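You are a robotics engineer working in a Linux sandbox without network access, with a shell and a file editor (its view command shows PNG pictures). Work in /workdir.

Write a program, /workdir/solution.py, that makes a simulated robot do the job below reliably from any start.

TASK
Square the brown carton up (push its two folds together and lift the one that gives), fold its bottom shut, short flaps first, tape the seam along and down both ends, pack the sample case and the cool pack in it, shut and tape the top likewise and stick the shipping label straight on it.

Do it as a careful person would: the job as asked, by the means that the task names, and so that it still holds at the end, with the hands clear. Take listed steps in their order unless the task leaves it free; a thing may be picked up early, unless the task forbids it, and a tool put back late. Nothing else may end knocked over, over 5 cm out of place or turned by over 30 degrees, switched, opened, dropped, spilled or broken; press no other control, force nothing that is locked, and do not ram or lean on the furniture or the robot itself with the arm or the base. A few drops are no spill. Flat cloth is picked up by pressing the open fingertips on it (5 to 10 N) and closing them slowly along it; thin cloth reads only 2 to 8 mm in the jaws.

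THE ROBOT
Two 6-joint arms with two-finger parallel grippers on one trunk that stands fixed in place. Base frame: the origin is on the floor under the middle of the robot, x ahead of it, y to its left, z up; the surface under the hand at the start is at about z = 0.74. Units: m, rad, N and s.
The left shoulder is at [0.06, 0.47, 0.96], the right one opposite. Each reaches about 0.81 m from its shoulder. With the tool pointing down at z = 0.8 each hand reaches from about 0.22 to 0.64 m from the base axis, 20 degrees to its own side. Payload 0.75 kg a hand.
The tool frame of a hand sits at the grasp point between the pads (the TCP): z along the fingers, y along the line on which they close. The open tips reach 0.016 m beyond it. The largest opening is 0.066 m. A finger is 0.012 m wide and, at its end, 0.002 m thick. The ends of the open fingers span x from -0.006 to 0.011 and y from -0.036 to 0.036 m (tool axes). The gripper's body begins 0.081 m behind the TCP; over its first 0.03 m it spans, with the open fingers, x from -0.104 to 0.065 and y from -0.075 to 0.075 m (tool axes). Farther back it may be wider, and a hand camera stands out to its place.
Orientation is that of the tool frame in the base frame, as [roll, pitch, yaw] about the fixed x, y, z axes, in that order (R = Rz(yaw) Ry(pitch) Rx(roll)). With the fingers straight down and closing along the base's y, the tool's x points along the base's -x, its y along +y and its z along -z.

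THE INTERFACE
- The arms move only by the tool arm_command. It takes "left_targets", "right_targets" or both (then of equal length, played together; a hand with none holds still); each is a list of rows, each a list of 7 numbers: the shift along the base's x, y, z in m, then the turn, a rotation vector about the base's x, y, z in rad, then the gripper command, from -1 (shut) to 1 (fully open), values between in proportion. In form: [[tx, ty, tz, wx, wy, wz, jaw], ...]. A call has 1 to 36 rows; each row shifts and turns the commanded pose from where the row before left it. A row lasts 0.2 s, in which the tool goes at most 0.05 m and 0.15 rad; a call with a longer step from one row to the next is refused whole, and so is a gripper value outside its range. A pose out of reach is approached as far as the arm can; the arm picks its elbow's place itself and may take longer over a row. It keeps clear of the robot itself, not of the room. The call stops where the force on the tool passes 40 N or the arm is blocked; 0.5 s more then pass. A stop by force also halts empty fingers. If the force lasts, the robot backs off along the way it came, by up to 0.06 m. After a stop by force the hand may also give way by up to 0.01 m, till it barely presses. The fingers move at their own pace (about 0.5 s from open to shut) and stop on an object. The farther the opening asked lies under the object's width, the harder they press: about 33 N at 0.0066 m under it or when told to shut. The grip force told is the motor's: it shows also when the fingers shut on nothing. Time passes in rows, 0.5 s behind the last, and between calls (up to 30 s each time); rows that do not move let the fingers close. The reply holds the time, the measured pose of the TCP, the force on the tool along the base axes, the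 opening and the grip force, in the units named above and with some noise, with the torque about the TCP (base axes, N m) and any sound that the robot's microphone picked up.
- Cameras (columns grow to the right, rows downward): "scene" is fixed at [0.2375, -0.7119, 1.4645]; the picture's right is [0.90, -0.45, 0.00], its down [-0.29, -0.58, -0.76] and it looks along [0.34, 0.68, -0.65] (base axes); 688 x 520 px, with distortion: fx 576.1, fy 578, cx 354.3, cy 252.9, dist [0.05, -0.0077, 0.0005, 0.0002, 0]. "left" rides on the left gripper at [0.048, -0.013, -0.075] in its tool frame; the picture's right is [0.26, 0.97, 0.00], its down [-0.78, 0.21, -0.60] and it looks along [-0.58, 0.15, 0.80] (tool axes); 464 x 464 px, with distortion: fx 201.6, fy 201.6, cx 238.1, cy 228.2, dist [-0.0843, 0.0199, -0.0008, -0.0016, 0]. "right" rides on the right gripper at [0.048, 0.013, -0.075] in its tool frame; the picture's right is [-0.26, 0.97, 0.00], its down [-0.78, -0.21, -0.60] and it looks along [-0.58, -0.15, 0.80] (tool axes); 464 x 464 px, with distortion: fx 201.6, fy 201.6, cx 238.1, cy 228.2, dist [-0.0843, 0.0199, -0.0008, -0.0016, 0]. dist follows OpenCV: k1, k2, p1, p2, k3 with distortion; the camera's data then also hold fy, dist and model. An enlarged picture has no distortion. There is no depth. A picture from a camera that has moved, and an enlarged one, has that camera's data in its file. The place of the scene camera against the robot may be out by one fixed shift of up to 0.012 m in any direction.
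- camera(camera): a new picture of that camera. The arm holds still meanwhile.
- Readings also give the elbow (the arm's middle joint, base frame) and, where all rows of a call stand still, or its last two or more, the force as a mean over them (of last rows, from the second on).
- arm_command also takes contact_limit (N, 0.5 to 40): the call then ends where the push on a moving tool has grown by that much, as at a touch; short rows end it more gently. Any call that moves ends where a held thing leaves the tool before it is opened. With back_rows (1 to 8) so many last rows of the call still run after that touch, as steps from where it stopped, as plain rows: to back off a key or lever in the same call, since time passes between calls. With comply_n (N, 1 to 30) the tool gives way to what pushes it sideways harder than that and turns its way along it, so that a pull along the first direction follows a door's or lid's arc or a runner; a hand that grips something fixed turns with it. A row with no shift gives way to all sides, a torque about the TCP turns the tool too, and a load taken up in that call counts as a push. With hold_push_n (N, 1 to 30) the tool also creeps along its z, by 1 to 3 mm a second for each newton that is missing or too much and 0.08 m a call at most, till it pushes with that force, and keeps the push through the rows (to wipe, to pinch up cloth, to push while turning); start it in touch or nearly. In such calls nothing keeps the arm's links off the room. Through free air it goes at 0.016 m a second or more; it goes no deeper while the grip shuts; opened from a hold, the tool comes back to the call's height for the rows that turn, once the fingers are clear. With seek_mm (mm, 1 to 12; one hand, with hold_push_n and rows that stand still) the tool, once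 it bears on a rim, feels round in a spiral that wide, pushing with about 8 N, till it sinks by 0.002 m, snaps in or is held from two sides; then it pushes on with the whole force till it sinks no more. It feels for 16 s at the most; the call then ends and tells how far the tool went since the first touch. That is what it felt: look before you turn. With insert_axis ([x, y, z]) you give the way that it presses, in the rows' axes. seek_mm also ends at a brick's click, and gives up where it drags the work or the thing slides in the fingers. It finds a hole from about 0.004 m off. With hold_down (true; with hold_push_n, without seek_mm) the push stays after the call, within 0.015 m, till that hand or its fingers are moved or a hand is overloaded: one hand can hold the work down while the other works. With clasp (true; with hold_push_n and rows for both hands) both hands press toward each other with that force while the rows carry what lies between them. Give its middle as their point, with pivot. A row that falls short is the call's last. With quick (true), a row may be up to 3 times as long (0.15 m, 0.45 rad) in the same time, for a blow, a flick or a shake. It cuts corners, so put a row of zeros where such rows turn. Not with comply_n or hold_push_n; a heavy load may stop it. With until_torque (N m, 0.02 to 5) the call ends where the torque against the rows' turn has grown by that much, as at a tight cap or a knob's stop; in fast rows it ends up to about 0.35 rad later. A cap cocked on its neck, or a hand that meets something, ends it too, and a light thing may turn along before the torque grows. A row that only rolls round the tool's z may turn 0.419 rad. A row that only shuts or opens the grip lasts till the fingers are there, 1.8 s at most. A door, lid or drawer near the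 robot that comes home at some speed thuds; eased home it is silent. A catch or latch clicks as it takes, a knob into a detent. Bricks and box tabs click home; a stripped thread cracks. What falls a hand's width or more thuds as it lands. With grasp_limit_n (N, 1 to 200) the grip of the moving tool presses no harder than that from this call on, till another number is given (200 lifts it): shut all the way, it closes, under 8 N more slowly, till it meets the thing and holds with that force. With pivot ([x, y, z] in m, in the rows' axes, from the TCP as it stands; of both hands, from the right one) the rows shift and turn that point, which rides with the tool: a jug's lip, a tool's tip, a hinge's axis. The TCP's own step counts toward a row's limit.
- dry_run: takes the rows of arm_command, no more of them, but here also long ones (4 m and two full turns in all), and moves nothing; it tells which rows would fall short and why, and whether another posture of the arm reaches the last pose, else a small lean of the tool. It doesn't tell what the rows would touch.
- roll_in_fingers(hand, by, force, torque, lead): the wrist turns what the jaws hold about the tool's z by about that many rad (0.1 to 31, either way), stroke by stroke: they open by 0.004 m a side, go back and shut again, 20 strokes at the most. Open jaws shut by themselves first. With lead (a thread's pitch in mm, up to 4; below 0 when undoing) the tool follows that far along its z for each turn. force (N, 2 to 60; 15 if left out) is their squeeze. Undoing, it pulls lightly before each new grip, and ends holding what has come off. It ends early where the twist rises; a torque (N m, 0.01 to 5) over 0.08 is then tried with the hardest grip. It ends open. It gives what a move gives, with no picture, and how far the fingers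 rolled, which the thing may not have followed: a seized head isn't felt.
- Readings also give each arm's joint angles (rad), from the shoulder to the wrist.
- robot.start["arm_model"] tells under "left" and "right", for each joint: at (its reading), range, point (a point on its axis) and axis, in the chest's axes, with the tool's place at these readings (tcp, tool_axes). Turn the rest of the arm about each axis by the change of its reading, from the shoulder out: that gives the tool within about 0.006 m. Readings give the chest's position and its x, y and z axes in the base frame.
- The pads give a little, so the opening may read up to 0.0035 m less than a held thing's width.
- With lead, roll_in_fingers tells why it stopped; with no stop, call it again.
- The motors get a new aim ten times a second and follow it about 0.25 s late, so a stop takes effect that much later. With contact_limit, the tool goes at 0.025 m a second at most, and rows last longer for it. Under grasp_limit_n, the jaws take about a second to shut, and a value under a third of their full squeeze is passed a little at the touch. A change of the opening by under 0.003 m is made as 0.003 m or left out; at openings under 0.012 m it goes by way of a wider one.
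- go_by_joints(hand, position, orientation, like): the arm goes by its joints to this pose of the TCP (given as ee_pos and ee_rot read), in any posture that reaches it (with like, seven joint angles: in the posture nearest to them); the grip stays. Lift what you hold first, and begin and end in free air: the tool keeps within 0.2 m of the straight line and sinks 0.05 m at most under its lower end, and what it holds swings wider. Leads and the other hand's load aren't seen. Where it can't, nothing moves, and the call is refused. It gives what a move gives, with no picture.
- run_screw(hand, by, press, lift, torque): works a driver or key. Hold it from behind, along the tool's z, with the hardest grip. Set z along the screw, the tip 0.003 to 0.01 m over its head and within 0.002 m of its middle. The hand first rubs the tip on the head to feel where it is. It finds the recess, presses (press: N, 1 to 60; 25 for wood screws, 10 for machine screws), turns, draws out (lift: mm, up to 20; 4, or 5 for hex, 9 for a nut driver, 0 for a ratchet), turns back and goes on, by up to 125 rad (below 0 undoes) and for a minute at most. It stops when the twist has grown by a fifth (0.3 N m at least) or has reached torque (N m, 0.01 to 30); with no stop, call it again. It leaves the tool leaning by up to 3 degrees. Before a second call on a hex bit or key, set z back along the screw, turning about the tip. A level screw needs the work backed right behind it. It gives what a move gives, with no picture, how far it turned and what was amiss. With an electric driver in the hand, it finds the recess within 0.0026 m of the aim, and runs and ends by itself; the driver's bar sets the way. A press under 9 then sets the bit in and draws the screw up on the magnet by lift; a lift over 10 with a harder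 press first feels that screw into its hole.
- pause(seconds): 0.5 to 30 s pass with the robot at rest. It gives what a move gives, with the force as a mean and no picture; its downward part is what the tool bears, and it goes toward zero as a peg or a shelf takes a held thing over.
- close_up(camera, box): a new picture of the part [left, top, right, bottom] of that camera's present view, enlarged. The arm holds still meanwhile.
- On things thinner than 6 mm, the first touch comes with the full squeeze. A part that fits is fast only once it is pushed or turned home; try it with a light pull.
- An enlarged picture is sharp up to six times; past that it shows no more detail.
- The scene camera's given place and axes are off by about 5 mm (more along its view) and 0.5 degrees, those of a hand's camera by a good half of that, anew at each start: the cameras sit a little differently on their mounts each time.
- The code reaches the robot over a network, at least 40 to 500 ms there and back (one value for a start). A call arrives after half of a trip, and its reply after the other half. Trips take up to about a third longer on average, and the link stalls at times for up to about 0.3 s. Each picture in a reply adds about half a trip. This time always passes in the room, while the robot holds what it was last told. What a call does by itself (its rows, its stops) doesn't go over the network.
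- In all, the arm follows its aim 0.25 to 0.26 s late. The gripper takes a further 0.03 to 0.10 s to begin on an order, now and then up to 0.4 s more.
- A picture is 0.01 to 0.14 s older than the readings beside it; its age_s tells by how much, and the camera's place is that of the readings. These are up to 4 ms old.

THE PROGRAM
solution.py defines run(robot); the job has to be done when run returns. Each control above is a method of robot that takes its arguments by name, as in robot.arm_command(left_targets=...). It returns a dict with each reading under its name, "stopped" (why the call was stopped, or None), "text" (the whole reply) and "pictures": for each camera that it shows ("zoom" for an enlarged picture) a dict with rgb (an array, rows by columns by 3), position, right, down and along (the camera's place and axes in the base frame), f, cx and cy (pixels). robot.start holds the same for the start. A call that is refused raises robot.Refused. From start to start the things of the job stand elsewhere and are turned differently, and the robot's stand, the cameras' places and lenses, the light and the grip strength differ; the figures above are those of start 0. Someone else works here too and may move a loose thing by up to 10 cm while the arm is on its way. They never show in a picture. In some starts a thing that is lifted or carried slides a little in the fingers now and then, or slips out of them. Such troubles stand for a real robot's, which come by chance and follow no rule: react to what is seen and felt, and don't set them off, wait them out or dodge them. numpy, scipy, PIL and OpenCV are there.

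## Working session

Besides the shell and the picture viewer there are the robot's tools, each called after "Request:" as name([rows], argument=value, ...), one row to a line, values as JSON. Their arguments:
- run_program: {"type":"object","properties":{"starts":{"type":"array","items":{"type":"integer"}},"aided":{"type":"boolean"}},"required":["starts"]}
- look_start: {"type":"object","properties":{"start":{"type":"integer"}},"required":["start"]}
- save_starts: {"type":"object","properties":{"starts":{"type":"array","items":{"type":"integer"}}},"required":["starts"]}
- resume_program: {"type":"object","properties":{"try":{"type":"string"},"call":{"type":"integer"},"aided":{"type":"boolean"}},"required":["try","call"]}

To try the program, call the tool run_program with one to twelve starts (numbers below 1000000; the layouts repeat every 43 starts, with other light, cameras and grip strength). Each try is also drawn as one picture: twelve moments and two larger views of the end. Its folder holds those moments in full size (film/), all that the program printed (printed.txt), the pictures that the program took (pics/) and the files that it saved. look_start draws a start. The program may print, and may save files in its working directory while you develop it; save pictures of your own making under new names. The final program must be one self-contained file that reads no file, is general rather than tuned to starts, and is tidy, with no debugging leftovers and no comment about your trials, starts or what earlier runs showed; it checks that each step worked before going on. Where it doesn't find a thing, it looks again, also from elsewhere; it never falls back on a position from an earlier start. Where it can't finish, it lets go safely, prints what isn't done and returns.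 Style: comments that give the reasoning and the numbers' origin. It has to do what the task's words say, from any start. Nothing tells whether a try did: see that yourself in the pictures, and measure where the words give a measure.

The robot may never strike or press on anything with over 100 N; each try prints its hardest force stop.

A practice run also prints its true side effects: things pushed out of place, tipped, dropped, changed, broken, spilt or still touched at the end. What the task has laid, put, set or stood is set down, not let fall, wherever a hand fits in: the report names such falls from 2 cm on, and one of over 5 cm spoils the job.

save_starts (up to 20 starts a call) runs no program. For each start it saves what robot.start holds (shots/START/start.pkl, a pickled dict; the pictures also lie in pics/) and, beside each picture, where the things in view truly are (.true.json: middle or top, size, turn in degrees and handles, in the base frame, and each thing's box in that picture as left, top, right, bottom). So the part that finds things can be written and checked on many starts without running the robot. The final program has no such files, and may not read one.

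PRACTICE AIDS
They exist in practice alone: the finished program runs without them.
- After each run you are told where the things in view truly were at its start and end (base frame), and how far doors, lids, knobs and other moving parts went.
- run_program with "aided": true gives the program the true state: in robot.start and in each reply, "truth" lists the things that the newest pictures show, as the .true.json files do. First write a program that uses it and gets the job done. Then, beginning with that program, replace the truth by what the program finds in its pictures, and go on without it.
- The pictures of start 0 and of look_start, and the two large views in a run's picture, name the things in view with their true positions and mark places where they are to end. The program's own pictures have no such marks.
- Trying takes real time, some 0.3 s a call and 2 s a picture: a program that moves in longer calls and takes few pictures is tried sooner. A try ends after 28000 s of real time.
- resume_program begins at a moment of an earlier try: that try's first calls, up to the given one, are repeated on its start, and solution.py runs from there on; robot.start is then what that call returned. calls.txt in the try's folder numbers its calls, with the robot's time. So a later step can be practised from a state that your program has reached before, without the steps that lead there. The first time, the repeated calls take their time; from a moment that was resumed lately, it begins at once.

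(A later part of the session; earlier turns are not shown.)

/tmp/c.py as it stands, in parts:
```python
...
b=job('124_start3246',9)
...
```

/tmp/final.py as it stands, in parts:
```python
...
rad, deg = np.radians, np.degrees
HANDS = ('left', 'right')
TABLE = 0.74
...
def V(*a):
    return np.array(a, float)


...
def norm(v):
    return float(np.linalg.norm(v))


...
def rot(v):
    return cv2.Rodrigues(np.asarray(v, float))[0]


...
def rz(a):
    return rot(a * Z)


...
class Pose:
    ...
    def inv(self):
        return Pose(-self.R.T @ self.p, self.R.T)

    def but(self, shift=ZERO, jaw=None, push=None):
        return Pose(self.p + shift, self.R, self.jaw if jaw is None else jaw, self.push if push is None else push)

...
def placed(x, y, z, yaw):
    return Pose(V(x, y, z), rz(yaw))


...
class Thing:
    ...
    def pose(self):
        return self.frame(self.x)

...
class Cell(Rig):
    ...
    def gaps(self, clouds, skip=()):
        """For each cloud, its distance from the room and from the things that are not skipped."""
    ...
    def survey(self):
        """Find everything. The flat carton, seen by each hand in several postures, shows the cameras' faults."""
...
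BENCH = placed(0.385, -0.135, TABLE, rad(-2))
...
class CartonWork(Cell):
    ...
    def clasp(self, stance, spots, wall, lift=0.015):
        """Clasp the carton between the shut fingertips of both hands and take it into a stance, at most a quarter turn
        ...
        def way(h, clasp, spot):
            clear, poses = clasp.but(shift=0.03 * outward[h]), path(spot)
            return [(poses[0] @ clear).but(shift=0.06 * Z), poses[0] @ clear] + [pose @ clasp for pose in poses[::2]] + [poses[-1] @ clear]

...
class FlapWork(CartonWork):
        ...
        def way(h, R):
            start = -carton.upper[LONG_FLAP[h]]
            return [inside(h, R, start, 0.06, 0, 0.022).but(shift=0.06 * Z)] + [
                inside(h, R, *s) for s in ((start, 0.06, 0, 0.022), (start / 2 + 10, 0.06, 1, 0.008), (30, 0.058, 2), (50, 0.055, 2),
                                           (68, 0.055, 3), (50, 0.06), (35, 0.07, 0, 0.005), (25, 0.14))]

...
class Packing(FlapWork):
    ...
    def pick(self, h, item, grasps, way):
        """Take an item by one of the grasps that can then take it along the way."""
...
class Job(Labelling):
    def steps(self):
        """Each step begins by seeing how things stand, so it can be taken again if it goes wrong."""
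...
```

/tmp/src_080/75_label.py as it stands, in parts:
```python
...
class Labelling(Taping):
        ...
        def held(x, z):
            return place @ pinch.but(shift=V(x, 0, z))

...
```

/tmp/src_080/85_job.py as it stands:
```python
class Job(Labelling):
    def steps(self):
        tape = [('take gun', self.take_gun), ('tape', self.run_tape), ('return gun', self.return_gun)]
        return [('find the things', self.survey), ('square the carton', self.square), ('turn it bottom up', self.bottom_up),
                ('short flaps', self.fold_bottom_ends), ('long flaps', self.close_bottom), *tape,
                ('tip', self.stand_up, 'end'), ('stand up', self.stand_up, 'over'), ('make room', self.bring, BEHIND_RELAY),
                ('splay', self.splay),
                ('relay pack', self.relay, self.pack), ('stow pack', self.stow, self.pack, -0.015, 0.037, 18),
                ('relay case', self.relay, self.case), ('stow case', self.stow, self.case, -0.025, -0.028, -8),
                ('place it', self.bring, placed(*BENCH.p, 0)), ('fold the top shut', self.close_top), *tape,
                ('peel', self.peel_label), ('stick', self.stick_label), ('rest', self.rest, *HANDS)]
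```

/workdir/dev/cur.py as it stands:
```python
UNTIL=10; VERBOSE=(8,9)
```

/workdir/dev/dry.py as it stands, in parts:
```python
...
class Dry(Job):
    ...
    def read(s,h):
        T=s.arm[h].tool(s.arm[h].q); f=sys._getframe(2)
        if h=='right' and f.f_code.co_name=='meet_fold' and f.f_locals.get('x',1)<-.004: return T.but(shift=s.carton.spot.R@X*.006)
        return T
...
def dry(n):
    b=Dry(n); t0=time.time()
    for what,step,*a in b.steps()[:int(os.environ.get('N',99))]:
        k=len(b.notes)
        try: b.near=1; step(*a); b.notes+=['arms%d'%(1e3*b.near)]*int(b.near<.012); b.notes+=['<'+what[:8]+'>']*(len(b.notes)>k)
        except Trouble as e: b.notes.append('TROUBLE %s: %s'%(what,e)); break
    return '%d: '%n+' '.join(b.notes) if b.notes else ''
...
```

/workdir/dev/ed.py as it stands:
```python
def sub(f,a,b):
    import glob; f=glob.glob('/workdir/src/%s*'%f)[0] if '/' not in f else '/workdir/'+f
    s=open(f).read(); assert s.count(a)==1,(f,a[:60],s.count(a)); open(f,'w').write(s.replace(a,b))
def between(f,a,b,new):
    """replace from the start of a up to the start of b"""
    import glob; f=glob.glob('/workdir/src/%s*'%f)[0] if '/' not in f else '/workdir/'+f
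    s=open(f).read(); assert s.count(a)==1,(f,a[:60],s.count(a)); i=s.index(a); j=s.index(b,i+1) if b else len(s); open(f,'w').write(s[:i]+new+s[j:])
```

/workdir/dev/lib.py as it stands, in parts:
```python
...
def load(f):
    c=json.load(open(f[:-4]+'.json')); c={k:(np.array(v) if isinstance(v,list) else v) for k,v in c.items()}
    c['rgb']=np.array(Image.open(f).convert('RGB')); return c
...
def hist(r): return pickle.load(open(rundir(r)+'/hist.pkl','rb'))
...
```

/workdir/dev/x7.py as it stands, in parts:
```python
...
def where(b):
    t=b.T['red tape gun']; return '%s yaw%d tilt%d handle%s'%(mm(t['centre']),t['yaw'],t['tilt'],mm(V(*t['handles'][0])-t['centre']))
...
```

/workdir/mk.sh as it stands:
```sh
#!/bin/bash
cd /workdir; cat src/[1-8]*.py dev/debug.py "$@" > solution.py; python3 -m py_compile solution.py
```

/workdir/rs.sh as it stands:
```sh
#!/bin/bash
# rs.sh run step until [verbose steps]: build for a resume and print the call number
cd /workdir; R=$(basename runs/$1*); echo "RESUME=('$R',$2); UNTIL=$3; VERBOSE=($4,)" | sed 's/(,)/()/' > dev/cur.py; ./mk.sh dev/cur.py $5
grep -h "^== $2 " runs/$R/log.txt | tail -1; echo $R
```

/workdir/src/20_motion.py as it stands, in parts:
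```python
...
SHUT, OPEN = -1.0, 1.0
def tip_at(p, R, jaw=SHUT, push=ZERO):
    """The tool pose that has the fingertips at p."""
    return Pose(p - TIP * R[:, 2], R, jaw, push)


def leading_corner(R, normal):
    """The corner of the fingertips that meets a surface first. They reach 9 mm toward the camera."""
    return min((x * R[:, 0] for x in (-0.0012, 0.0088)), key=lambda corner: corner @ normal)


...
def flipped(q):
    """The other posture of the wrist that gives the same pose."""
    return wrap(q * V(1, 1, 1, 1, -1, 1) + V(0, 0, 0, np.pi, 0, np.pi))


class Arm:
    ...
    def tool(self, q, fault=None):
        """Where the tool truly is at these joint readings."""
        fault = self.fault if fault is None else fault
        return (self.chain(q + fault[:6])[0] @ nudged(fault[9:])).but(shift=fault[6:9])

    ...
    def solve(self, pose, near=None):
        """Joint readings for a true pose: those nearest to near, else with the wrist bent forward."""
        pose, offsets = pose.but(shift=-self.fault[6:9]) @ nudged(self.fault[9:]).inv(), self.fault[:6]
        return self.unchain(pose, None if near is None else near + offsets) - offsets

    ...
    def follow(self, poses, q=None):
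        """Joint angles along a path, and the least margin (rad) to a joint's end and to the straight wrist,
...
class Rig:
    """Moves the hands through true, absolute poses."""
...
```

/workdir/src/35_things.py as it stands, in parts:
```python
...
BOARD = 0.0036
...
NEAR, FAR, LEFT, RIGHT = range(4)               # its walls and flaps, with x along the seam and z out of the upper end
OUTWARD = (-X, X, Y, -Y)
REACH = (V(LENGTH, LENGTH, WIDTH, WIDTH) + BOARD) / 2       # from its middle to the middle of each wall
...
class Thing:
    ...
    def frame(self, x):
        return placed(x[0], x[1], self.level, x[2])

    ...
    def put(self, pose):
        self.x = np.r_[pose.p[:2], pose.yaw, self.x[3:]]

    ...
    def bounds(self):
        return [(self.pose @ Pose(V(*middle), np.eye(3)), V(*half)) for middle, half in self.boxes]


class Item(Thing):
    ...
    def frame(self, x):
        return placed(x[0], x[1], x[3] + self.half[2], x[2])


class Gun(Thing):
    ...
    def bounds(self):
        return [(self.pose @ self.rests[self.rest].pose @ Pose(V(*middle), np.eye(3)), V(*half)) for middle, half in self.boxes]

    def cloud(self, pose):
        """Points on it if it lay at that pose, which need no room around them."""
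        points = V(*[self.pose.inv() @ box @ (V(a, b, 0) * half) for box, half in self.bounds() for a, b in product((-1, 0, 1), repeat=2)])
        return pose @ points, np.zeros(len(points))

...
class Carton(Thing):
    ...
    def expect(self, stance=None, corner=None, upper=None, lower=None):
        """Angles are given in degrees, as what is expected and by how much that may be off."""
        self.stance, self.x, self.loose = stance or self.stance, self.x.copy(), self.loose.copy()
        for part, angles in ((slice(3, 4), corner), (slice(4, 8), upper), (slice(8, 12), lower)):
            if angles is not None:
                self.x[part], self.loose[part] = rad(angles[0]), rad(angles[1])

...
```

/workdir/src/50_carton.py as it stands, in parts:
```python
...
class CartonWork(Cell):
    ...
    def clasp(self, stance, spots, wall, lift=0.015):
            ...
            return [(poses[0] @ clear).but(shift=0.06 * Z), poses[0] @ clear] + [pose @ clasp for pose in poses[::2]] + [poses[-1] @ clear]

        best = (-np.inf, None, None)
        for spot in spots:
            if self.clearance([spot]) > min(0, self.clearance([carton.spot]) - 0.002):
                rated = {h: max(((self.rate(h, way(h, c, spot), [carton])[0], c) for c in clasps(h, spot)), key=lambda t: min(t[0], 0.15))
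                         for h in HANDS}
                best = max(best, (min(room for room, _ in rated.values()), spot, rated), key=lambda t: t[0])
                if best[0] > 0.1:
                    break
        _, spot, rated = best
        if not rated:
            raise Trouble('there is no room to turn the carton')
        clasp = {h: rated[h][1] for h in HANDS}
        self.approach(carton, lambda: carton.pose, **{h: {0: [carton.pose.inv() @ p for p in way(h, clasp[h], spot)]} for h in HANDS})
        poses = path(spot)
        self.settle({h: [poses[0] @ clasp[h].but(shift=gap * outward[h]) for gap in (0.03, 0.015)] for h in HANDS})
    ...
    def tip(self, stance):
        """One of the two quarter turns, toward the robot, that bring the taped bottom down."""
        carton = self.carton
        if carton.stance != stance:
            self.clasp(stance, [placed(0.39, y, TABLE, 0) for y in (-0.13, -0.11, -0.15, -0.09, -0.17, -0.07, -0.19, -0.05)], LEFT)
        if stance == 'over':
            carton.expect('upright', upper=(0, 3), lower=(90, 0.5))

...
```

```bash
cd /workdir; cat >> /tmp/c.py <<'E'
print('-----')
H={x[0]:x for x in hist('124_start3246')}
for n in (451,452,454,535):
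    r=H[n][3]
    if 'left_joint angles' not in r: print(n,H[n][1],list(r)[:12]); continue
    q=np.delete(r['left_joint angles'],2); T=arm.tool(q); print(n,q,T.p,'\n',T.R, r['left_contact_force'],r['left_wrist_torque'])
    P,rr=b.cloud('left',q,SHUT,tips=False)
    pp=b.gaps([(P[j:j+1],rr[j:j+1]) for j in range(len(P))],[carton])
    for j in np.argsort(pp)[:4]: print('   ',j,np.round(T.inv()@P[j],3)*1000,P[j]*1000,'%.3f'%pp[j])
for t in (b.case,b.label):
    for p,hf in t.bounds(): print(t.name,p.p*1000,hf*1000,deg(p.yaw))
E
python3 /tmp/c.py | sed -n '/-----/,$p'; grep -n "class FedLabel" -A28 src/35_things.py
```

```text
-----
451 camera ['stopped', 'text', 'taken']
452 [ 0.64  1.06  0.99 -1.76 -1.3   2.23] [ 0.41 -0.03  0.86] 
 [[-0.73  0.49 -0.47]
 [ 0.53 -0.   -0.85]
 [-0.42 -0.87 -0.26]] [-10.2, 9.8, 10.7] [1.04, -0.31, 0.71]
    10 [ 20.  75. -81.] [469.26  51.09 811.94] 0.008
    12 [   0.   75. -111.] [497.91  65.82 828.13] 0.013
    11 [-20.  75. -81.] [498.65  29.78 828.73] 0.013
    16 [ 65.  25. -65.] [404.07  61.74 832.37] 0.034
454 [ 0.65  1.06  0.98 -1.76 -1.3   2.23] [ 0.41 -0.03  0.86] 
 [[-0.73  0.5  -0.46]
 [ 0.53 -0.01 -0.85]
 [-0.43 -0.87 -0.26]] [-17.0, 16.5, 30.1] [2.88, -1.37, 1.93]
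    10 [ 20.  75. -81.] [469.79  49.83 811.69] 0.008
    12 [   0.   75. -111.] [498.31  64.56 828.11] 0.013
    11 [-20.  75. -81.] [499.02  28.52 828.75] 0.013
    16 [ 65.  25. -65.] [404.43  60.55 831.55] 0.033
535 [ 0.64  1.06  0.99 -1.75 -1.31  2.23] [ 0.41 -0.03  0.87] 
 [[-0.74  0.48 -0.46]
 [ 0.53 -0.01 -0.85]
 [-0.41 -0.88 -0.25]] [-6.2, 9.6, 28.4] [3.14, -1.2, 1.69]
    10 [ 20.  75. -81.] [468.79  51.77 811.23] 0.008
    12 [   0.   75. -111.] [497.59  66.78 826.88] 0.011
    11 [-20.  75. -81.] [498.55  30.75 827.73] 0.012
    16 [ 65.  25. -65.] [403.85  62.2  832.57] 0.034
sample case [371.7   34.27 771.28] [65. 26. 27.] 6.382063606842932
shipping label [562.98  37.28 777.1 ] [60.  60.  37.5] 8.25288428390743
shipping label [537.25  33.55 814.6 ] [57. 38.  1.] 8.25288428390743
147:class FedLabel(Label):
148-    """Still on its feeder, which the bar code's end overhangs."""
149-    level = TABLE + 0.0746
150-    boxes = [((0.026, 0, -0.0375), (0.06, 0.06, 0.0375)), (ZERO, (0.057, 0.038, 0.001))]
151-
152-
153-class Carton(Thing):
154-    """x also holds the angle between a long and a short wall, and how far the upper and the lower flaps are folded in.
155-    It lies as a 'tube' on a long wall, stands on the 'legs' of its open flaps, lies on an 'end' or stands 'upright';
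156-    that is the same as turned 'over', but for which end counts as the upper one."""
157-    turns = rad(np.arange(-75, 76, 15))
158-    loose = np.r_[0.02, 0.02, 0.15, rad(0.3), np.full(8, rad(0.2))]
159-    least_share = 0.7
160-
161-    def __init__(self, name):
162-        super().__init__(name)
163-        self.stance, self.x[2:4] = 'tube', (-SQUARE, rad(2))
164-        self.former = []        # while it is being turned: the state that it may fall back into
165-
166-    @property
167-    def state(self):
168-        return self.stance, self.x, self.loose
169-
170-    @state.setter
171-    def state(self, state):
172-        self.stance, self.x, self.loose = state
173-
174-    def variants(self):
175-        """The states that a step which went wrong may have left."""
```

```bash
cd /workdir; cat dev/dry.py; cat src/85_job.py; grep -n "def open_top" -A22 src/6*.py
```

```text
"""planning check without physics: python3 dev/dry.py [layouts]"""
exec(open('/workdir/dev/lib.py').read())
import traceback,os
KNOWN={4:{'brown carton':dict(centre=[.477,-.159],yaw=-106),'red tape gun':dict(centre=[.538,-.477],yaw=-17)},10:{'brown carton':dict(centre=[.45,-.08],yaw=-100)},13:{'red tape gun':dict(centre=[.439,-.53],yaw=-22)},17:{'red tape gun':dict(centre=[.491,-.506],yaw=-14)}}
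try: KNOWN.update(pickle.load(open('/workdir/dev/known.pkl','rb')))
except FileNotFoundError: pass
EDGES=pickle.load(open("/workdir/dev/edges.pkl","rb"))
class Robot:
    class Refused(Exception): pass
    def __init__(s,st): s.start=st
class Dry(Job):
    def __init__(s,n):
        super().__init__(Robot(shot(n))); T={**truth(n),**KNOWN.get(n,{})}; c=T['brown carton']; s.layout=n; s.notes=[]; s.calls=0; s.flips=0
        T.setdefault('red tape gun',dict(centre=[c['centre'][0]+.04,c['centre'][1]-.372],yaw=0))
        for th,k in ((s.carton,'brown carton'),(s.gun,'red tape gun'),(s.label,'shipping label'),(s.case,'sample case'),(s.pack,'cool pack')):
            th.x[:3]=*T[k]['centre'][:2],rad(T[k]['yaw']+90*(th is s.label)); th.seen=True
        if os.environ.get('SEED'):
            g=np.random.default_rng(int(os.environ['SEED'])*100+n); common=g.uniform(-.007,.007,2)
            for th in s.things: th.x[:3]+=np.r_[common+g.uniform(-.003,.003,2),g.uniform(-.015,.015)]
    def call(s,name,**k): s.calls+=1; s.flips+=name=='go_by_joints'; return dict(stopped=None,text='')
    def joints(s,h): return s.arm[h].q if s.arm[h].q is not None else super().joints(h)
    def read(s,h):
        T=s.arm[h].tool(s.arm[h].q); f=sys._getframe(2)
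        if h=='right' and f.f_code.co_name=='meet_fold' and f.f_locals.get('x',1)<-.004: return T.but(shift=s.carton.spot.R@X*.006)
        return T
    def width(s,h): return .022 if getattr(s,'last',None) is s.gun else .051
    def heard(s,x): return True
    def twist(s,h):
        x=(s.carton.rim.inv()@(s.goal(h)@s.arm[h].point))[0]-s.bias[0]
        return 0 if abs(x)>WALL else -np.sign(x)*(1 if s.goal(h).push.any() else .2)
    def check_grip(s,*a): pass
    def view(s,name): s.calls+=1; return s
    def measure(s,*a,**k): return True
    def measure_held(s,*a,**k): return True
    def see_label(s,e,*a): return None if e.p[0]>.5 else e
    size=V(464,464); rgb=np.ones((464,464,3))
    def project(s,p): return np.zeros((len(p),2)),None
    def carry_low(s,end):
        s.track=[]; super().carry_low(end); T=np.array(s.track); del s.track
        if os.environ.get('LOW'): s.notes.append('high%d rest%d'%(1e2*np.linalg.norm(np.diff(T,axis=0),axis=1).sum(),1e2*norm(T[-1]-end@s.arm['right'].point)))
    def survey(s):
        s.rest(*HANDS); s.edge=EDGES[s.layout]; s.furnish()
    def travel(s,h,pose,q=None):
        if q is not None and getattr(s,'rated',.25)<.1 and sys._getframe(1).f_code.co_name!='approach': s.notes.append('(%d)'%(100*s.rated))
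        super().travel(h,pose,q)
    def rate(s,*a):
        r=super().rate(*a); s.rated=r[0]; return r
    def swing(s,h,qs,jaw):
        a=s.arm[h]
        if a.held and a.held[0] is s.gun:
            t=max(abs(np.cross(a.tool(q).R@a.load[1],Z)@a.tool(q).R[:,1]) for q in qs)
            if t>.032: s.notes.append('TQ%d'%(1e3*t))
        if hasattr(s,'track'): s.track+=[a.tool(q)@a.point for q in [a.q]+qs]
        return super().swing(h,qs,jaw)
    def drag(s,spot,x): s.notes.append('drag%s%d'%((1e3*(spot.p-s.carton.spot.p)[:2]).round(),deg(spot.yaw-s.carton.spot.yaw))); super().drag(spot,x)
    def move(s,ways,**k):
        super().move(ways,**k); g=s.gap_to_partner('left',[s.cloud('left',s.arm['left'].q,s.goal('left').jaw)])[0]
        s.near=min(getattr(s,'near',1),g)
    def feel(s,poses,*a): s.move(poses); return {h:0. for h in poses}
    def approach(s,thing,origin,cameras=CAMERAS,bend=None,**o):
        s.last=thing
        try: c=super().approach(thing,origin,cameras,bend,**o)
        except Trouble:
            s.notes.append('!'+' '.join('%.2f'%max(s.rate(h,[origin()@p for p in w],[thing],bend)[0] for w in o[h].values()) for h in o)); raise
        m=[100*s.rate(h,[origin()@p for p in o[h][k]],[thing],bend)[0] for h,k in c.items()]
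        if min(m)<7.5: s.notes.append('/'.join('%d'%x for x in m))
        return c
def dry(n):
    b=Dry(n); t0=time.time()
    for what,step,*a in b.steps()[:int(os.environ.get('N',99))]:
        k=len(b.notes)
        try: b.near=1; step(*a); b.notes+=['arms%d'%(1e3*b.near)]*int(b.near<.012); b.notes+=['<'+what[:8]+'>']*(len(b.notes)>k)
        except Trouble as e: b.notes.append('TROUBLE %s: %s'%(what,e)); break
    return '%d: '%n+' '.join(b.notes) if b.notes else ''
if __name__=='__main__':
    from multiprocessing import Pool
    with Pool(2) as P:
        for l in P.imap(dry,[int(a) for a in sys.argv[1:]] or range(43)): l and print(l,flush=True)
def explain(b,h,way,skip=()):
    m,q=Job.rate(b,h,way,skip); arm=b.arm[h]; print('rate %.2f'%m)
    for p in way:
        q=arm.solve(p,q); P,r=b.cloud(h,q,-1 if p.jaw is None else p.jaw,False); names=['table','trunk','foot','foot','foot','foot','back','tray'][:len(b.fixtures)]; boxes=list(b.fixtures)
        for t in b.things:
            for x in t.bounds(): boxes.append(x); names.append(t.name)
        g=[]
        for K,half in boxes:
            d=np.abs((P-K.p)@K.R)-half; d=np.linalg.norm(np.maximum(d,0),axis=1)+np.minimum(d.max(1),0)-r; g.append((d.min(),d.argmin()))
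        print(np.round(p.p,3),np.round(q,2),[(names[k],int(1e3*g[k][0]),int(g[k][1])) for k in np.argsort([x[0] for x in g])[:2]])
def upto(n,i):
    b=Dry(n)
    for what,step,*a in b.steps()[:i]: step(*a)
    return b
# ---------------------------------------------------------------- the job

class Job(Labelling):

    def steps(self):
        """Each step begins by seeing how things stand, so it can be taken again if it goes wrong."""
        return [('find the things', self.survey),
                ('square the carton up', self.square),
                ('turn it bottom up', self.bottom_up),
                ("fold the bottom's short flaps", self.fold_bottom_ends),
                ("fold the bottom's long flaps", self.close_bottom),
                ('tape the bottom', self.tape_seam),
                ('lay the tape gun aside', self.return_gun),
                ("see that the bottom's tape goes down both ends", self.check_tape),
                ('tip the carton on its end', partial(self.tip, 'end')),
                ('stand it upright', partial(self.tip, 'over')),
                ('open its top wide', self.open_top),
                ('pack the cool pack', partial(self.stow, self.pack, -0.015, 0.037, 18)),
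                ('pack the sample case', partial(self.stow, self.case, -0.025, -0.028, -8)),
                ('fold the top shut', self.close_top),
                ('tape the top', self.tape_seam),
                ('put the tape gun back', self.return_gun),
                ("see that the top's tape goes down both ends", self.check_tape),
                ('stick the label on', self.label_carton),
                ('take the hands away', partial(self.rest, *HANDS))]

    def recover(self):
        with suppress(Trouble):
            self.let_go()
            if self.carton.seen:
                self.take_stock()

    def attempt(self, what, step):
        for _ in range(5):
            try:
                step()
                return True
            except Trouble as trouble:
                print('Could not %s: %s.' % (what, trouble))
                self.recover()
        return False

    def give_up(self):
        for step in (self.put_items_down, self.put_label_back, self.return_gun, self.let_go):
            with suppress(Trouble):
                step()


src/65_packing.py:22:    def open_top(self):
src/65_packing.py-23-        self.bring(BEHIND_RELAY, 0.02, 6)
src/65_packing.py-24-        self.splay()
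src/65_packing.py-25-
src/65_packing.py-26-    def to_relay(self, item):
src/65_packing.py-27-        return [self.on_table(RELAY, 0.025).but(shift=(item.half[2] + z) * Z) for z in (0.06, 0.02, 0)]
src/65_packing.py-28-
src/65_packing.py-29-    def pick(self, h, item, grasps, way):
src/65_packing.py-30-        """Take an item by one of the grasps that can then take it along the way."""
src/65_packing.py-31-        options = {(k, turn): (take, [pose @ squared(grasp) for pose in way])
src/65_packing.py-32-                   for k, grasp in enumerate(grasps) for turn, take in takes(grasp).items()}
src/65_packing.py-33-        k, turn = self.fetch(h, item, options)
src/65_packing.py-34-        take = takes(grasps[k])[turn][1]
src/65_packing.py-35-        self.settle({h: item.pose @ take.but(shift=0.04 * Z)})
src/65_packing.py-36-        self.confirm(item, (h, 'scene'))
src/65_packing.py-37-        take = item.pose @ take
src/65_packing.py-38-        self.ease(h, take)
src/65_packing.py-39-        self.grip(h, SHUT, 20)
src/65_packing.py-40-        self.check_grip(h, item)
src/65_packing.py-41-        self.hold(h, item, squared(grasps[k]))
src/65_packing.py-42-        self.move({h: take.but(shift=0.035 * Z, jaw=SHUT)}, step=0.015)
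src/65_packing.py-43-
src/65_packing.py-44-    def put(self, h, way, opening=0.066):
```

```bash
cd /workdir; cat > dev/fine.py <<'E'
"""true gaps of a finely sampled hand to the things that a step does not handle"""
import sys
src=open('/workdir/dev/dry.py').read().split("if __name__=='__main__'")[0]; exec(src)
def seg(a,b,d=.007): a,b=V(*a),V(*b); n=int(norm(b-a)/d)+1; return [a+(b-a)*k/n for k in range(n+1)]
F=[]
for s in(-1,1):
    for a,b in (((.02,.075,-.081),(-.02,.075,-.081)),((.02,.075,-.081),(0,.075,-.111)),((-.02,.075,-.081),(0,.075,-.111)),((.02,.075,-.081),(.02,0,-.081)),((-.02,.075,-.081),(-.02,0,-.081)),((0,.075,-.111),(0,0,-.111)),
        ((-.104,.025,-.081),(-.02,.025,-.081)),((-.104,.025,-.081),(-.104,.025,-.13)),((-.104,.025,-.081),(-.104,0,-.081)),((-.104,.025,-.13),(-.104,0,-.13)),((-.104,.025,-.13),(-.03,.035,-.15)),
        ((.065,.025,-.065),(.065,.025,-.11)),((.065,.025,-.065),(.065,0,-.065)),((.065,.025,-.11),(.065,0,-.11)),((.065,.025,-.11),(.03,.035,-.15)),((.03,.035,-.15),(-.03,.035,-.15)),((0,.03,-.11),(0,.03,-.2))):
        F+=[p*V(1,s,1) for p in seg(a,b)]
FINE=V(*F)
class Fine(Dry):
    def plan(s,arm,path):
        P=Rig.plan(arm,path)
        if not hasattr(s,'worst'): return P
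        for t in s.things[1:]:
            if t is getattr(s,'last',None) or any(a.held and a.held[0] is t for a in s.arm.values()): continue
            for _,_,goal,q,_ in P[1:]:
                if norm(goal.p-t.pose.p)>.32: continue
                pts=goal@FINE
                for k,(K,half) in enumerate(t.bounds()):
                    d=np.abs((pts-K.p)@K.R)-half; d=np.linalg.norm(np.maximum(d,0),axis=1)+np.minimum(d.max(1),0)
                    key=arm.name[0]+':'+t.name.split()[1]+str(k); s.worst[key]=min(s.worst.get(key,1),d.min())
        return P
def fine(n):
    b=Fine(n); o=''
    for i,(what,step) in enumerate(b.steps()[:int(os.environ.get('N',99))]):
        b.worst={}; b.notes=[]
        try: step()
        except Trouble as e: o+=' TROUBLE %d %s'%(i,e); break
        w={k:int(1e3*v) for k,v in b.worst.items() if v<.005}
        if w or i in(8,9) and b.notes: o+=' <%d> %s %s'%(i,' '.join('%s=%d'%kv for kv in w.items()),' '.join(b.notes))
    return '%d:'%n+o if o else ''
if __name__=='__main__':
    from multiprocessing import Pool
    with Pool(2) as P:
        for l in P.imap(fine,[int(a) for a in sys.argv[1:]] or range(43)): l and print(l,flush=True)
E
time OMP_NUM_THREADS=1 python3 dev/fine.py
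```

```text
7: <9> l:pack0=0 
9: <9> r:gun0=3 r:gun1=-1 
11: <9> r:gun0=0 
14: <9> l:case0=2 
15: <9> l:case0=-5 6/18
16: <9> r:gun1=4 
20: <1> l:pack0=4 l:case0=1 drag[0. 0.]-35 3/25
21: <1> l:case0=3 drag[ 62. -20.]0 6/4 <2> l:case0=3 5/10 <9> l:case0=4 l:label0=2 l:label1=0 2/18
22: <9> r:gun1=-1 
23: <1> l:case0=1 drag[-39. -40.]0 4/23
24: <9> r:gun1=1 
27: <9> r:gun1=1 
29: <9> l:case0=4 4/18
33: <11> l:label1=0 (5)
34: <1> l:case0=-4 -2/3 <9> l:case0=-4 7/25
38: <9> l:case0=-4 
real	5m1.646s
user	9m53.453s
sys	0m0.504s
```

```bash
cd /workdir; sed -n 159,234p src/35_things.py | grep -n "def frame" -A14; grep -n "^LENGTH\|^REACH\|^OUTWARD\|^WIDTH\|HEIGHT =" src/*.py; cat > dev/tipx.py <<'E'
src=open('/workdir/dev/fine.py').read().split("class Fine")[0]; exec(src)
def setup(n):
    b=Dry(n); b.survey(); c=b.carton
    c.expect('legs',corner=(90,1),upper=(90,1),lower=(0,1)); c.put(BENCH); return b
def mg(b,h,c,pose,clear):
    """margin of one clasp at one carton pose"""
    arm=b.arm[h]; way=[pose@clear,pose@c]; first=arm.solve(way[0]); out=[]
    g=b.gaps([(p@FINE,np.zeros(len(FINE))) for p in way],[b.carton]).min()
    for q in (first,flipped(first)):
        if q[4]<0 and 0: continue
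        qs,m=arm.follow(way,q); out.append((np.sign(q[4]),min(m,10*g)))
    return dict(out)
def explore(n):
    b=setup(n); c=b.carton; o='%d:'%n
    x=c.x.copy()
    spots=[(xx,y,yaw) for xx in (.39,.36) for y in (-.09,-.11,-.13,-.15,-.17,-.19,-.21) for yaw in (0,-15,15)]
    P={st:[c.frame(np.r_[xx,y,rad(yaw),x[3:]],st) for xx,y,yaw in spots] for st in ('end','over')}
    mid=P['end'][6].toward(P['over'][6],.5)
    res={}
    for h in HANDS:
        nn=OUTWARD[LEFT]*(1 if h=='left' else -1); down=frame(nn,x=-mid.R[2])[:,0]; keys=[]; A=[]
        for slant,swing,side,roll in product((25,35,45),(-15,0,15,30),(-1,1),(0,-25,25)):
            toward=rot(nn*rad(swing*(1 if h=='left' else -1)))@down
            R=frame(toward*np.sin(rad(slant))-nn*np.cos(rad(slant)),x=side*toward)@rz(rad(roll))
            cl=tip_at(nn*(REACH[LEFT]+BOARD/2)-.01*Z-leading_corner(R,nn),R); clear=cl.but(shift=.03*nn)
            M={st:[mg(b,h,cl,p,clear) for p in P[st]] for st in P}
            A.append(np.max([np.minimum(V(*[m[s] for m in M['end']])[:,None],V(*[m[s] for m in M['over']])[None]) for s in(1,-1)],0)); keys.append((slant,swing,side,roll))
        res[h]=(keys,np.array(A))
    return n,spots,res
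if __name__=='__main__':
    from multiprocessing import Pool
    with Pool(2) as Pl: R=Pl.map(explore,[int(a) for a in sys.argv[1:]])
    pickle.dump(R,open('/tmp/tipx.pkl','wb'))
E
time OMP_NUM_THREADS=1 timeout 300 python3 dev/tipx.py 21 15
```

```text
38:    def frame(self, x, stance=None):
39-        spot, stance = placed(x[0], x[1], TABLE, x[2]), stance or self.stance
40-        if stance == 'tube':       # here x and y are the middle of the lower wall, and the bottom end faces the robot
41-            return spot @ Pose(V(WIDTH / 2 * np.cos(x[3]), 0, BOARD + WIDTH / 2 * np.sin(x[3])), rx(SQUARE))
42-        if stance == 'end':        # it leans by as much as it is out of square
43-            return spot @ Pose((LENGTH / 2 + BOARD) * Z, ry(-SQUARE) @ rz(SQUARE - x[3]))
44-        if stance == 'over':
45-            return spot @ Pose((HEIGHT + BOARD) / 2 * Z, ry(np.pi))
46-        return spot.but(shift=(HEIGHT / 2 + (FLAP if stance == 'legs' else BOARD / 2)) * Z)
47-
48-    @property
49-    def spot(self):
50-        return placed(self.x[0], self.x[1], TABLE, self.x[2])
51-
52-    @property
src/35_things.py:5:LENGTH, WIDTH, HEIGHT = 0.21, 0.145, 0.101      # the carton's inside
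src/35_things.py:8:OUTWARD = (-X, X, Y, -Y)
src/35_things.py:9:REACH = (V(LENGTH, LENGTH, WIDTH, WIDTH) + BOARD) / 2       # from its middle to the middle of each wall
real	0m18.479s
user	0m35.259s
sys	0m0.131s
```

```bash
cd /workdir; cat > /tmp/a.py <<'E'
import pickle,numpy as np
np.set_printoptions(linewidth=200)
for n,spots,res in pickle.load(open('/tmp/tipx.pkl','rb')):
    S=np.array(spots); print('layout',n)
    def best(name,optf,midf,endf):
        M=None; pick={}
        for h,(keys,A) in res.items():
            ok=np.array([optf(*k) for k in keys]); B=np.where(ok[:,None,None],A,-9); pick[h]=B.argmax(0); M=B.max(0) if M is None else np.minimum(M,B.max(0))
        M=np.where(np.array([midf(*s) for s in spots])[:,None]&np.array([endf(*s) for s in spots])[None],M,-9)
        i,j=np.unravel_index(M.argmax(),M.shape); print('  %-22s %.2f'%(name,M[i,j]),spots[i],spots[j],[res[h][0][pick[h][i,j]] for h in res])
    old=lambda sl,sw,side,roll: roll==0; anyo=lambda *a: True
    m0=lambda x,y,a: (x,y,a)==(.39,-.13,0); e0=lambda x,y,a: x==.39 and a==0 and y>-.2
    best('now',old,m0,e0); best('roll',anyo,m0,e0); best('mid y',old,e0,e0); best('roll+mid y',anyo,e0,e0); best('end any',old,m0,anyo); best('roll+end any',anyo,m0,anyo); best('spots any',old,anyo,anyo);best('all',anyo,anyo,anyo)
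E
python3 /tmp/a.py
```

```text
layout 21
  now                    0.01 (0.39, -0.13, 0) (0.39, -0.11, 0) [(25, 30, 1, 0), (45, 0, 1, 0)]
  roll                   0.03 (0.39, -0.13, 0) (0.39, -0.11, 0) [(35, 0, 1, -25), (35, 15, 1, -25)]
  mid y                  0.10 (0.39, -0.09, 0) (0.39, -0.09, 0) [(45, 0, 1, 0), (45, 15, -1, 0)]
  roll+mid y             0.10 (0.39, -0.09, 0) (0.39, -0.09, 0) [(45, 0, 1, 0), (35, 15, 1, -25)]
  end any                0.08 (0.39, -0.13, 0) (0.39, -0.09, 15) [(45, -15, 1, 0), (45, 0, 1, 0)]
  roll+end any           0.15 (0.39, -0.13, 0) (0.36, -0.09, 15) [(35, 0, 1, 25), (45, 0, 1, 0)]
  spots any              0.21 (0.36, -0.09, 15) (0.39, -0.09, -15) [(45, 15, 1, 0), (35, 15, 1, 0)]
  all                    0.23 (0.36, -0.09, 15) (0.39, -0.09, -15) [(45, 15, 1, 25), (35, 15, -1, -25)]
layout 15
  now                    0.08 (0.39, -0.13, 0) (0.39, -0.19, 0) [(45, -15, 1, 0), (45, 0, 1, 0)]
  roll                   0.10 (0.39, -0.13, 0) (0.39, -0.19, 0) [(35, 15, 1, -25), (45, 0, 1, 0)]
  mid y                  0.11 (0.39, -0.09, 0) (0.39, -0.17, 0) [(45, 0, 1, 0), (45, 0, 1, 0)]
  roll+mid y             0.11 (0.39, -0.09, 0) (0.39, -0.17, 0) [(45, 0, 1, 0), (45, 0, 1, 0)]
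  end any                0.18 (0.39, -0.13, 0) (0.39, -0.21, 15) [(35, 0, 1, 0), (45, 30, 1, 0)]
  roll+end any           0.22 (0.39, -0.13, 0) (0.39, -0.21, 15) [(35, 0, 1, -25), (45, 15, 1, -25)]
  spots any              0.23 (0.39, -0.11, 15) (0.39, -0.21, -15) [(45, 15, 1, 0), (25, 15, 1, 0)]
  all                    0.29 (0.39, -0.09, 15) (0.39, -0.19, 15) [(45, 0, 1, 25), (45, 0, 1, -25)]
```

```bash
cd /workdir; grep -n "^BEHIND_RELAY\|^RELAY" -B1 src/65*.py; sed -i 's/(-1,1),(0,-25,25))/(-1,1),(0,))/' dev/tipx.py; time OMP_NUM_THREADS=1 timeout 400 python3 dev/tipx.py $(seq 0 42)
cat > /tmp/a.py <<'E'
import pickle,numpy as np
np.set_printoptions(linewidth=220)
R=pickle.load(open('/tmp/tipx.pkl','rb')); spots=R[0][1]
M=np.array([np.minimum(*[A.max(0) for keys,A in res.values()]) for n,_,res in R])
e0=np.array([x==.39 and a==0 and y>-.2 for x,y,a in spots])
print('now   ',(100*M[:,6][:,e0].max(1)).astype(int))
print('endany',(100*M[:,6].max(1)).astype(int))
print('all   ',(100*M.max((1,2))).astype(int))
s=M.max(2)
for i in np.argsort(-np.sort(s,0)[:3].mean(0))[:8]: print(spots[i],(100*np.sort(s[:,i])[:10]).astype(int))
f=np.minimum(M,.15).mean(0)
for k in np.argsort(-f.ravel())[:8]:
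    i,j=np.unravel_index(k,f.shape); print(spots[i],spots[j],'%.3f'%f[i,j],(100*np.sort(M[:,i,j])[:10]).astype(int))
E
python3 /tmp/a.py
```

```text
3-# The left hand cannot reach into the carton and the right one not the tray, so things change hands on the table here.
4:RELAY = placed(0.275, -0.11, TABLE, -SQUARE)
5:BEHIND_RELAY = placed(0.47, -0.135, TABLE, 0)
now    [24 22 24 22 21  9 24 22 24 15 24 22 20 22 19  8 20 22 22 11 13  0 14 24 20 22 15 24 24  7 24 22 22 21  4 22 21 22 20 20 21 20 21]
endany [24 22 24 22 22 24 24 24 24 24 24 24 22 22 19 17 22 22 24 18 22  7 22 24 24 22 22 24 24 18 24 24 24 23 22 24 22 22 22 20 22 20 22]
all    [36 33 36 29 35 26 36 30 36 29 36 30 32 33 25 22 26 33 33 23 27 20 26 36 29 36 25 36 36 25 36 36 34 31 29 35 28 30 29 25 28 25 28]
(0.36, -0.09, 15) [18 20 21 23 24 24 24 25 25 25]
(0.36, -0.11, 15) [14 21 22 23 24 24 24 25 25 25]
(0.36, -0.13, 15) [14 21 22 23 24 25 25 25 25 25]
(0.36, -0.15, 15) [14 21 22 23 25 25 25 25 25 25]
(0.39, -0.15, 15) [14 21 22 22 22 24 24 24 25 25]
(0.39, -0.13, 15) [14 21 22 22 22 24 24 24 25 25]
(0.39, -0.11, 15) [14 20 21 22 22 24 24 24 25 25]
(0.39, -0.09, 0) [14 18 21 21 22 24 24 24 24 24]
(0.39, -0.09, 15) (0.39, -0.21, -15) 0.146 [ 9 12 12 12 12 13 14 15 16 16]
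(0.39, -0.11, 15) (0.39, -0.21, -15) 0.146 [ 8 12 12 12 12 14 14 16 16 16]
(0.36, -0.09, 15) (0.39, -0.21, -15) 0.146 [ 8 12 12 12 12 13 14 15 16 16]
(0.39, -0.17, 15) (0.39, -0.21, -15) 0.146 [ 8 12 12 12 12 12 15 16 17 17]
(0.39, -0.15, 15) (0.39, -0.21, -15) 0.146 [ 8 12 12 12 12 12 14 15 16 16]
(0.39, -0.13, 15) (0.39, -0.21, -15) 0.146 [ 8 12 12 12 12 12 14 15 16 16]
(0.36, -0.11, 15) (0.39, -0.21, -15) 0.146 [ 8 12 12 12 12 12 14 16 16 17]
(0.36, -0.13, 15) (0.39, -0.21, -15) 0.145 [ 8 12 12 12 12 12 12 14 16 16]
real	2m52.477s
user	5m22.056s
sys	0m0.269s
```

```bash
cd /workdir; python3 - <<'E'
exec(open('/workdir/dev/ed.py').read())
sub('50','''        """One of the two quarter turns, toward the robot, that bring the taped bottom down."""
        carton = self.carton
        if carton.stance != stance:
            self.clasp(stance, [placed(0.39, y, TABLE, 0) for y in (-0.13, -0.11, -0.15, -0.09, -0.17, -0.07, -0.19, -0.05)], LEFT)
''','''        """One of the two quarter turns, toward the robot, that bring the taped bottom down. In between, the carton
        stands a little askew: that keeps the left hand off the label and eases its reach."""
        carton = self.carton
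        if carton.stance != stance:
            self.clasp(stance, [placed(0.39, y, TABLE, rad(yaw)) for yaw in ((15, 0) if stance == 'end' else (0, 15, -15))
                                for y in (-0.13, -0.11, -0.15, -0.09, -0.17, -0.19, -0.21)], LEFT)
''')
sub('50',"if best[0] > 0.1:","if best[0] > 0.14:")
E
sed -i 's/if min(m)<7.5:/if min(m)<float(os.environ.get("M",7.5)):/' dev/dry.py; time M=14 N=11 OMP_NUM_THREADS=1 python3 dev/fine.py 5 7 9 11 14 15 16 19 20 21 22 24 27 29 34 38
```

```text
9: <9>  16/9
16: <9> r:gun1=4 
19: <9>  18/11
20: <1> l:pack0=4 l:case0=1 drag[0. 0.]-35 3/25 <9>  25/13
21: <1> l:case0=3 drag[ 62. -20.]0 6/4 <2> l:case0=3 5/10 <8>  13/25 <9>  8/17
22: <9> l:case0=3 r:gun0=4 15/12
24: <9> r:gun1=2 
27: <9> r:gun1=2 
34: <1> l:case0=-4 -2/3 <9>  12/16
real	3m0.978s
user	5m40.555s
sys	0m0.362s
```

```bash
cd /workdir; ./rs.sh 124_start3246 8 11 8,9; for d in runs/1[01]*/log.txt runs/12*/log.txt; do r=$(basename $(dirname $d)); s=${r#*start}; grep -q "^== 0 " $d && grep -q "^== 8 " $d && echo -n "$r(L$((s%43)),$(grep '^== 8 ' $d | grep -o 'call [0-9]*')) "; done
```

```text
== 8 tip the carton on its end (call 420, t 601, real 527)
124_start3246
109_start3053(L0,call 299) 109_start3055(L2,call 310) 109_start3058(L5,call 285) 109_start3066(L13,call 330) 109_start3075(L22,call 289) 109_start3087(L34,call 438) 110_start3097(L1,call 326) 110_start3099(L3,call 318) 110_start3100(L4,call 368) 110_start3103(L7,call 346) 110_start3104(L8,call 327) 110_start3111(L15,call 322) 110_start3117(L21,call 299) 110_start3125(L29,call 343) 110_start3126(L30,call 327) 110_start3130(L34,call 298) 110_start3131(L35,call 360) 110_start3132(L36,call 365) 114_start3139(L0,call 299) 114_start3141(L2,call 304) 114_start3143(L4,call 359) 114_start3144(L5,call 295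) 114_start3146(L7,call 361) 114_start3148(L9,call 315) 114_start3150(L11,call 307) 114_start3153(L14,call 286) 114_start3159(L20,call 314) 114_start3162(L23,call 340) 114_start3170(L31,call 292) 124_start3246(L21,call 420) 
```

Request:
resume_program(try="124_start3246", call=420, aided=true)

```text
start 3246: the program ran to its end; ended at 754 s after 80 calls; force stops 0; side effects: none; picture: runs/125_start3246/film.png
truly, at the start (base frame, m): brown carton middle [0.369, -0.186, 0.742], turned -82.0 degrees; sample case middle [0.37, 0.034, 0.771], turned -173.0 degrees; brown carton inside top [0.324, -0.192, 0.816], turned -82.0 degrees; cool pack middle [0.358, 0.137, 0.761], turned -173.0 degrees; shipping label middle [0.536, 0.033, 0.815], turned -81.0 degrees; cold goods tray middle [0.364, 0.085, 0.748], turned -173.0 degrees; brown carton left bottom flap middle [0.281, -0.165, 0.748], turned to 0.0 degrees (shut 90.0, open 0.0); brown carton left wall middle [0.364, -0.154, 0.748], turned to 2.0 degrees (shut 90.0, open 0.0); label feeder middle [0.562, 0.037, 0.777], turned -81.0 degrees; brown carton front bottom flap middle [0.282, -0.198, 0.742], turned to 0.0 degrees (shut 90.0, open 0.0); brown carton left top flap middle [0.447, -0.142, 0.748], turned to 0.0 degrees (shut 90.0, open 0.0); brown carton back bottom flap middle [0.301, -0.341, 0.751], turned to 0.0 degrees (shut 90.0, open 0.0); brown carton front top flap middle [0.455, -0.174, 0.742], turned to 0.0 degrees (shut 90.0, open 0.0); brown carton back wall middle [0.388, -0.33, 0.751], turned to 178.0 degrees (shut 90.0, open 0.0); brown carton back top flap middle [0.475, -0.318, 0.751], turned to 0.0 degrees (shut 90.0, open 0.0)
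truly, at the end (base frame, m): brown carton middle [0.469, -0.212, 0.792], turned 178.0 degrees; sample case middle [0.374, 0.057, 0.771], turned -173.0 degrees; brown carton inside top [0.472, -0.138, 0.748], turned 178.0 degrees; cool pack middle [0.358, 0.137, 0.761], turned -173.0 degrees; shipping label middle [0.536, 0.033, 0.815], turned -81.0 degrees; brown carton back top flap middle [0.473, -0.038, 0.87], turned to -43.8 degrees (shut 90.0, open 0.0); brown carton front top flap middle [0.468, -0.234, 0.873], turned to -36.1 degrees (shut 90.0, open 0.0); brown carton right top flap middle [0.364, -0.134, 0.876], turned to 0.3 degrees (shut 90.0, open 0.0); brown carton back wall middle [0.472, -0.064, 0.792], turned to 91.2 degrees (shut 90.0, open 0.0); brown carton left top flap middle [0.577, -0.142, 0.876], turned to 1.1 degrees (shut 90.0, open 0.0); brown carton right wall middle [0.364, -0.134, 0.792], turned to 88.8 degrees (shut 90.0, open 0.0); label feeder middle [0.562, 0.037, 0.777], turned -81.0 degrees; cold goods tray middle [0.364, 0.085, 0.748], turned -173.0 degrees; brown carton back bottom flap middle [0.471, -0.1, 0.742], turned to 90.2 degrees (shut 90.0, open 0.0); brown carton right bottom flap middle [0.401, -0.134, 0.746], turned to 90.0 degrees (shut 90.0, open 0.0); brown carton front bottom flap middle [0.47, -0.175, 0.742], turned to 90.3 degrees (shut 90.0, open 0.0)
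truly, parts that move: brown carton left bottom flap turns from 90 (shut) to 0 (open) degrees: 0 at the start, 0 to 152.1 on the way, 90.2 at the end; brown carton left wall turns from 90 (shut) to 0 (open) degrees: 2 at the start, 2 to 135 on the way, 88.8 at the end; brown carton front bottom flap turns from 90 (shut) to 0 (open) degrees: 0 at the start, -2.2 to 90.5 on the way, 90.3 at the end; brown carton left top flap turns from 90 (shut) to 0 (open) degrees: 0 at the start, 0 to 1.3 on the way, 1.1 at the end; brown carton back bottom flap turns from 90 (shut) to 0 (open) degrees: 0 at the start, 0 to 90.5 on the way, 90.2 at the end; brown carton front top flap turns from 90 (shut) to 0 (open) degrees: 0 at the start, -65.2 to 1.8 on the way, -36.1 at the end; brown carton back wall turns from 90 (shut) to 0 (open) degrees: 178 at the start, 45 to 178 on the way, 91.2 at the end; brown carton back top flap turns from 90 (shut) to 0 (open) degrees: 0 at the start, -77.2 to 2.2 on the way, -43.8 at the end
```

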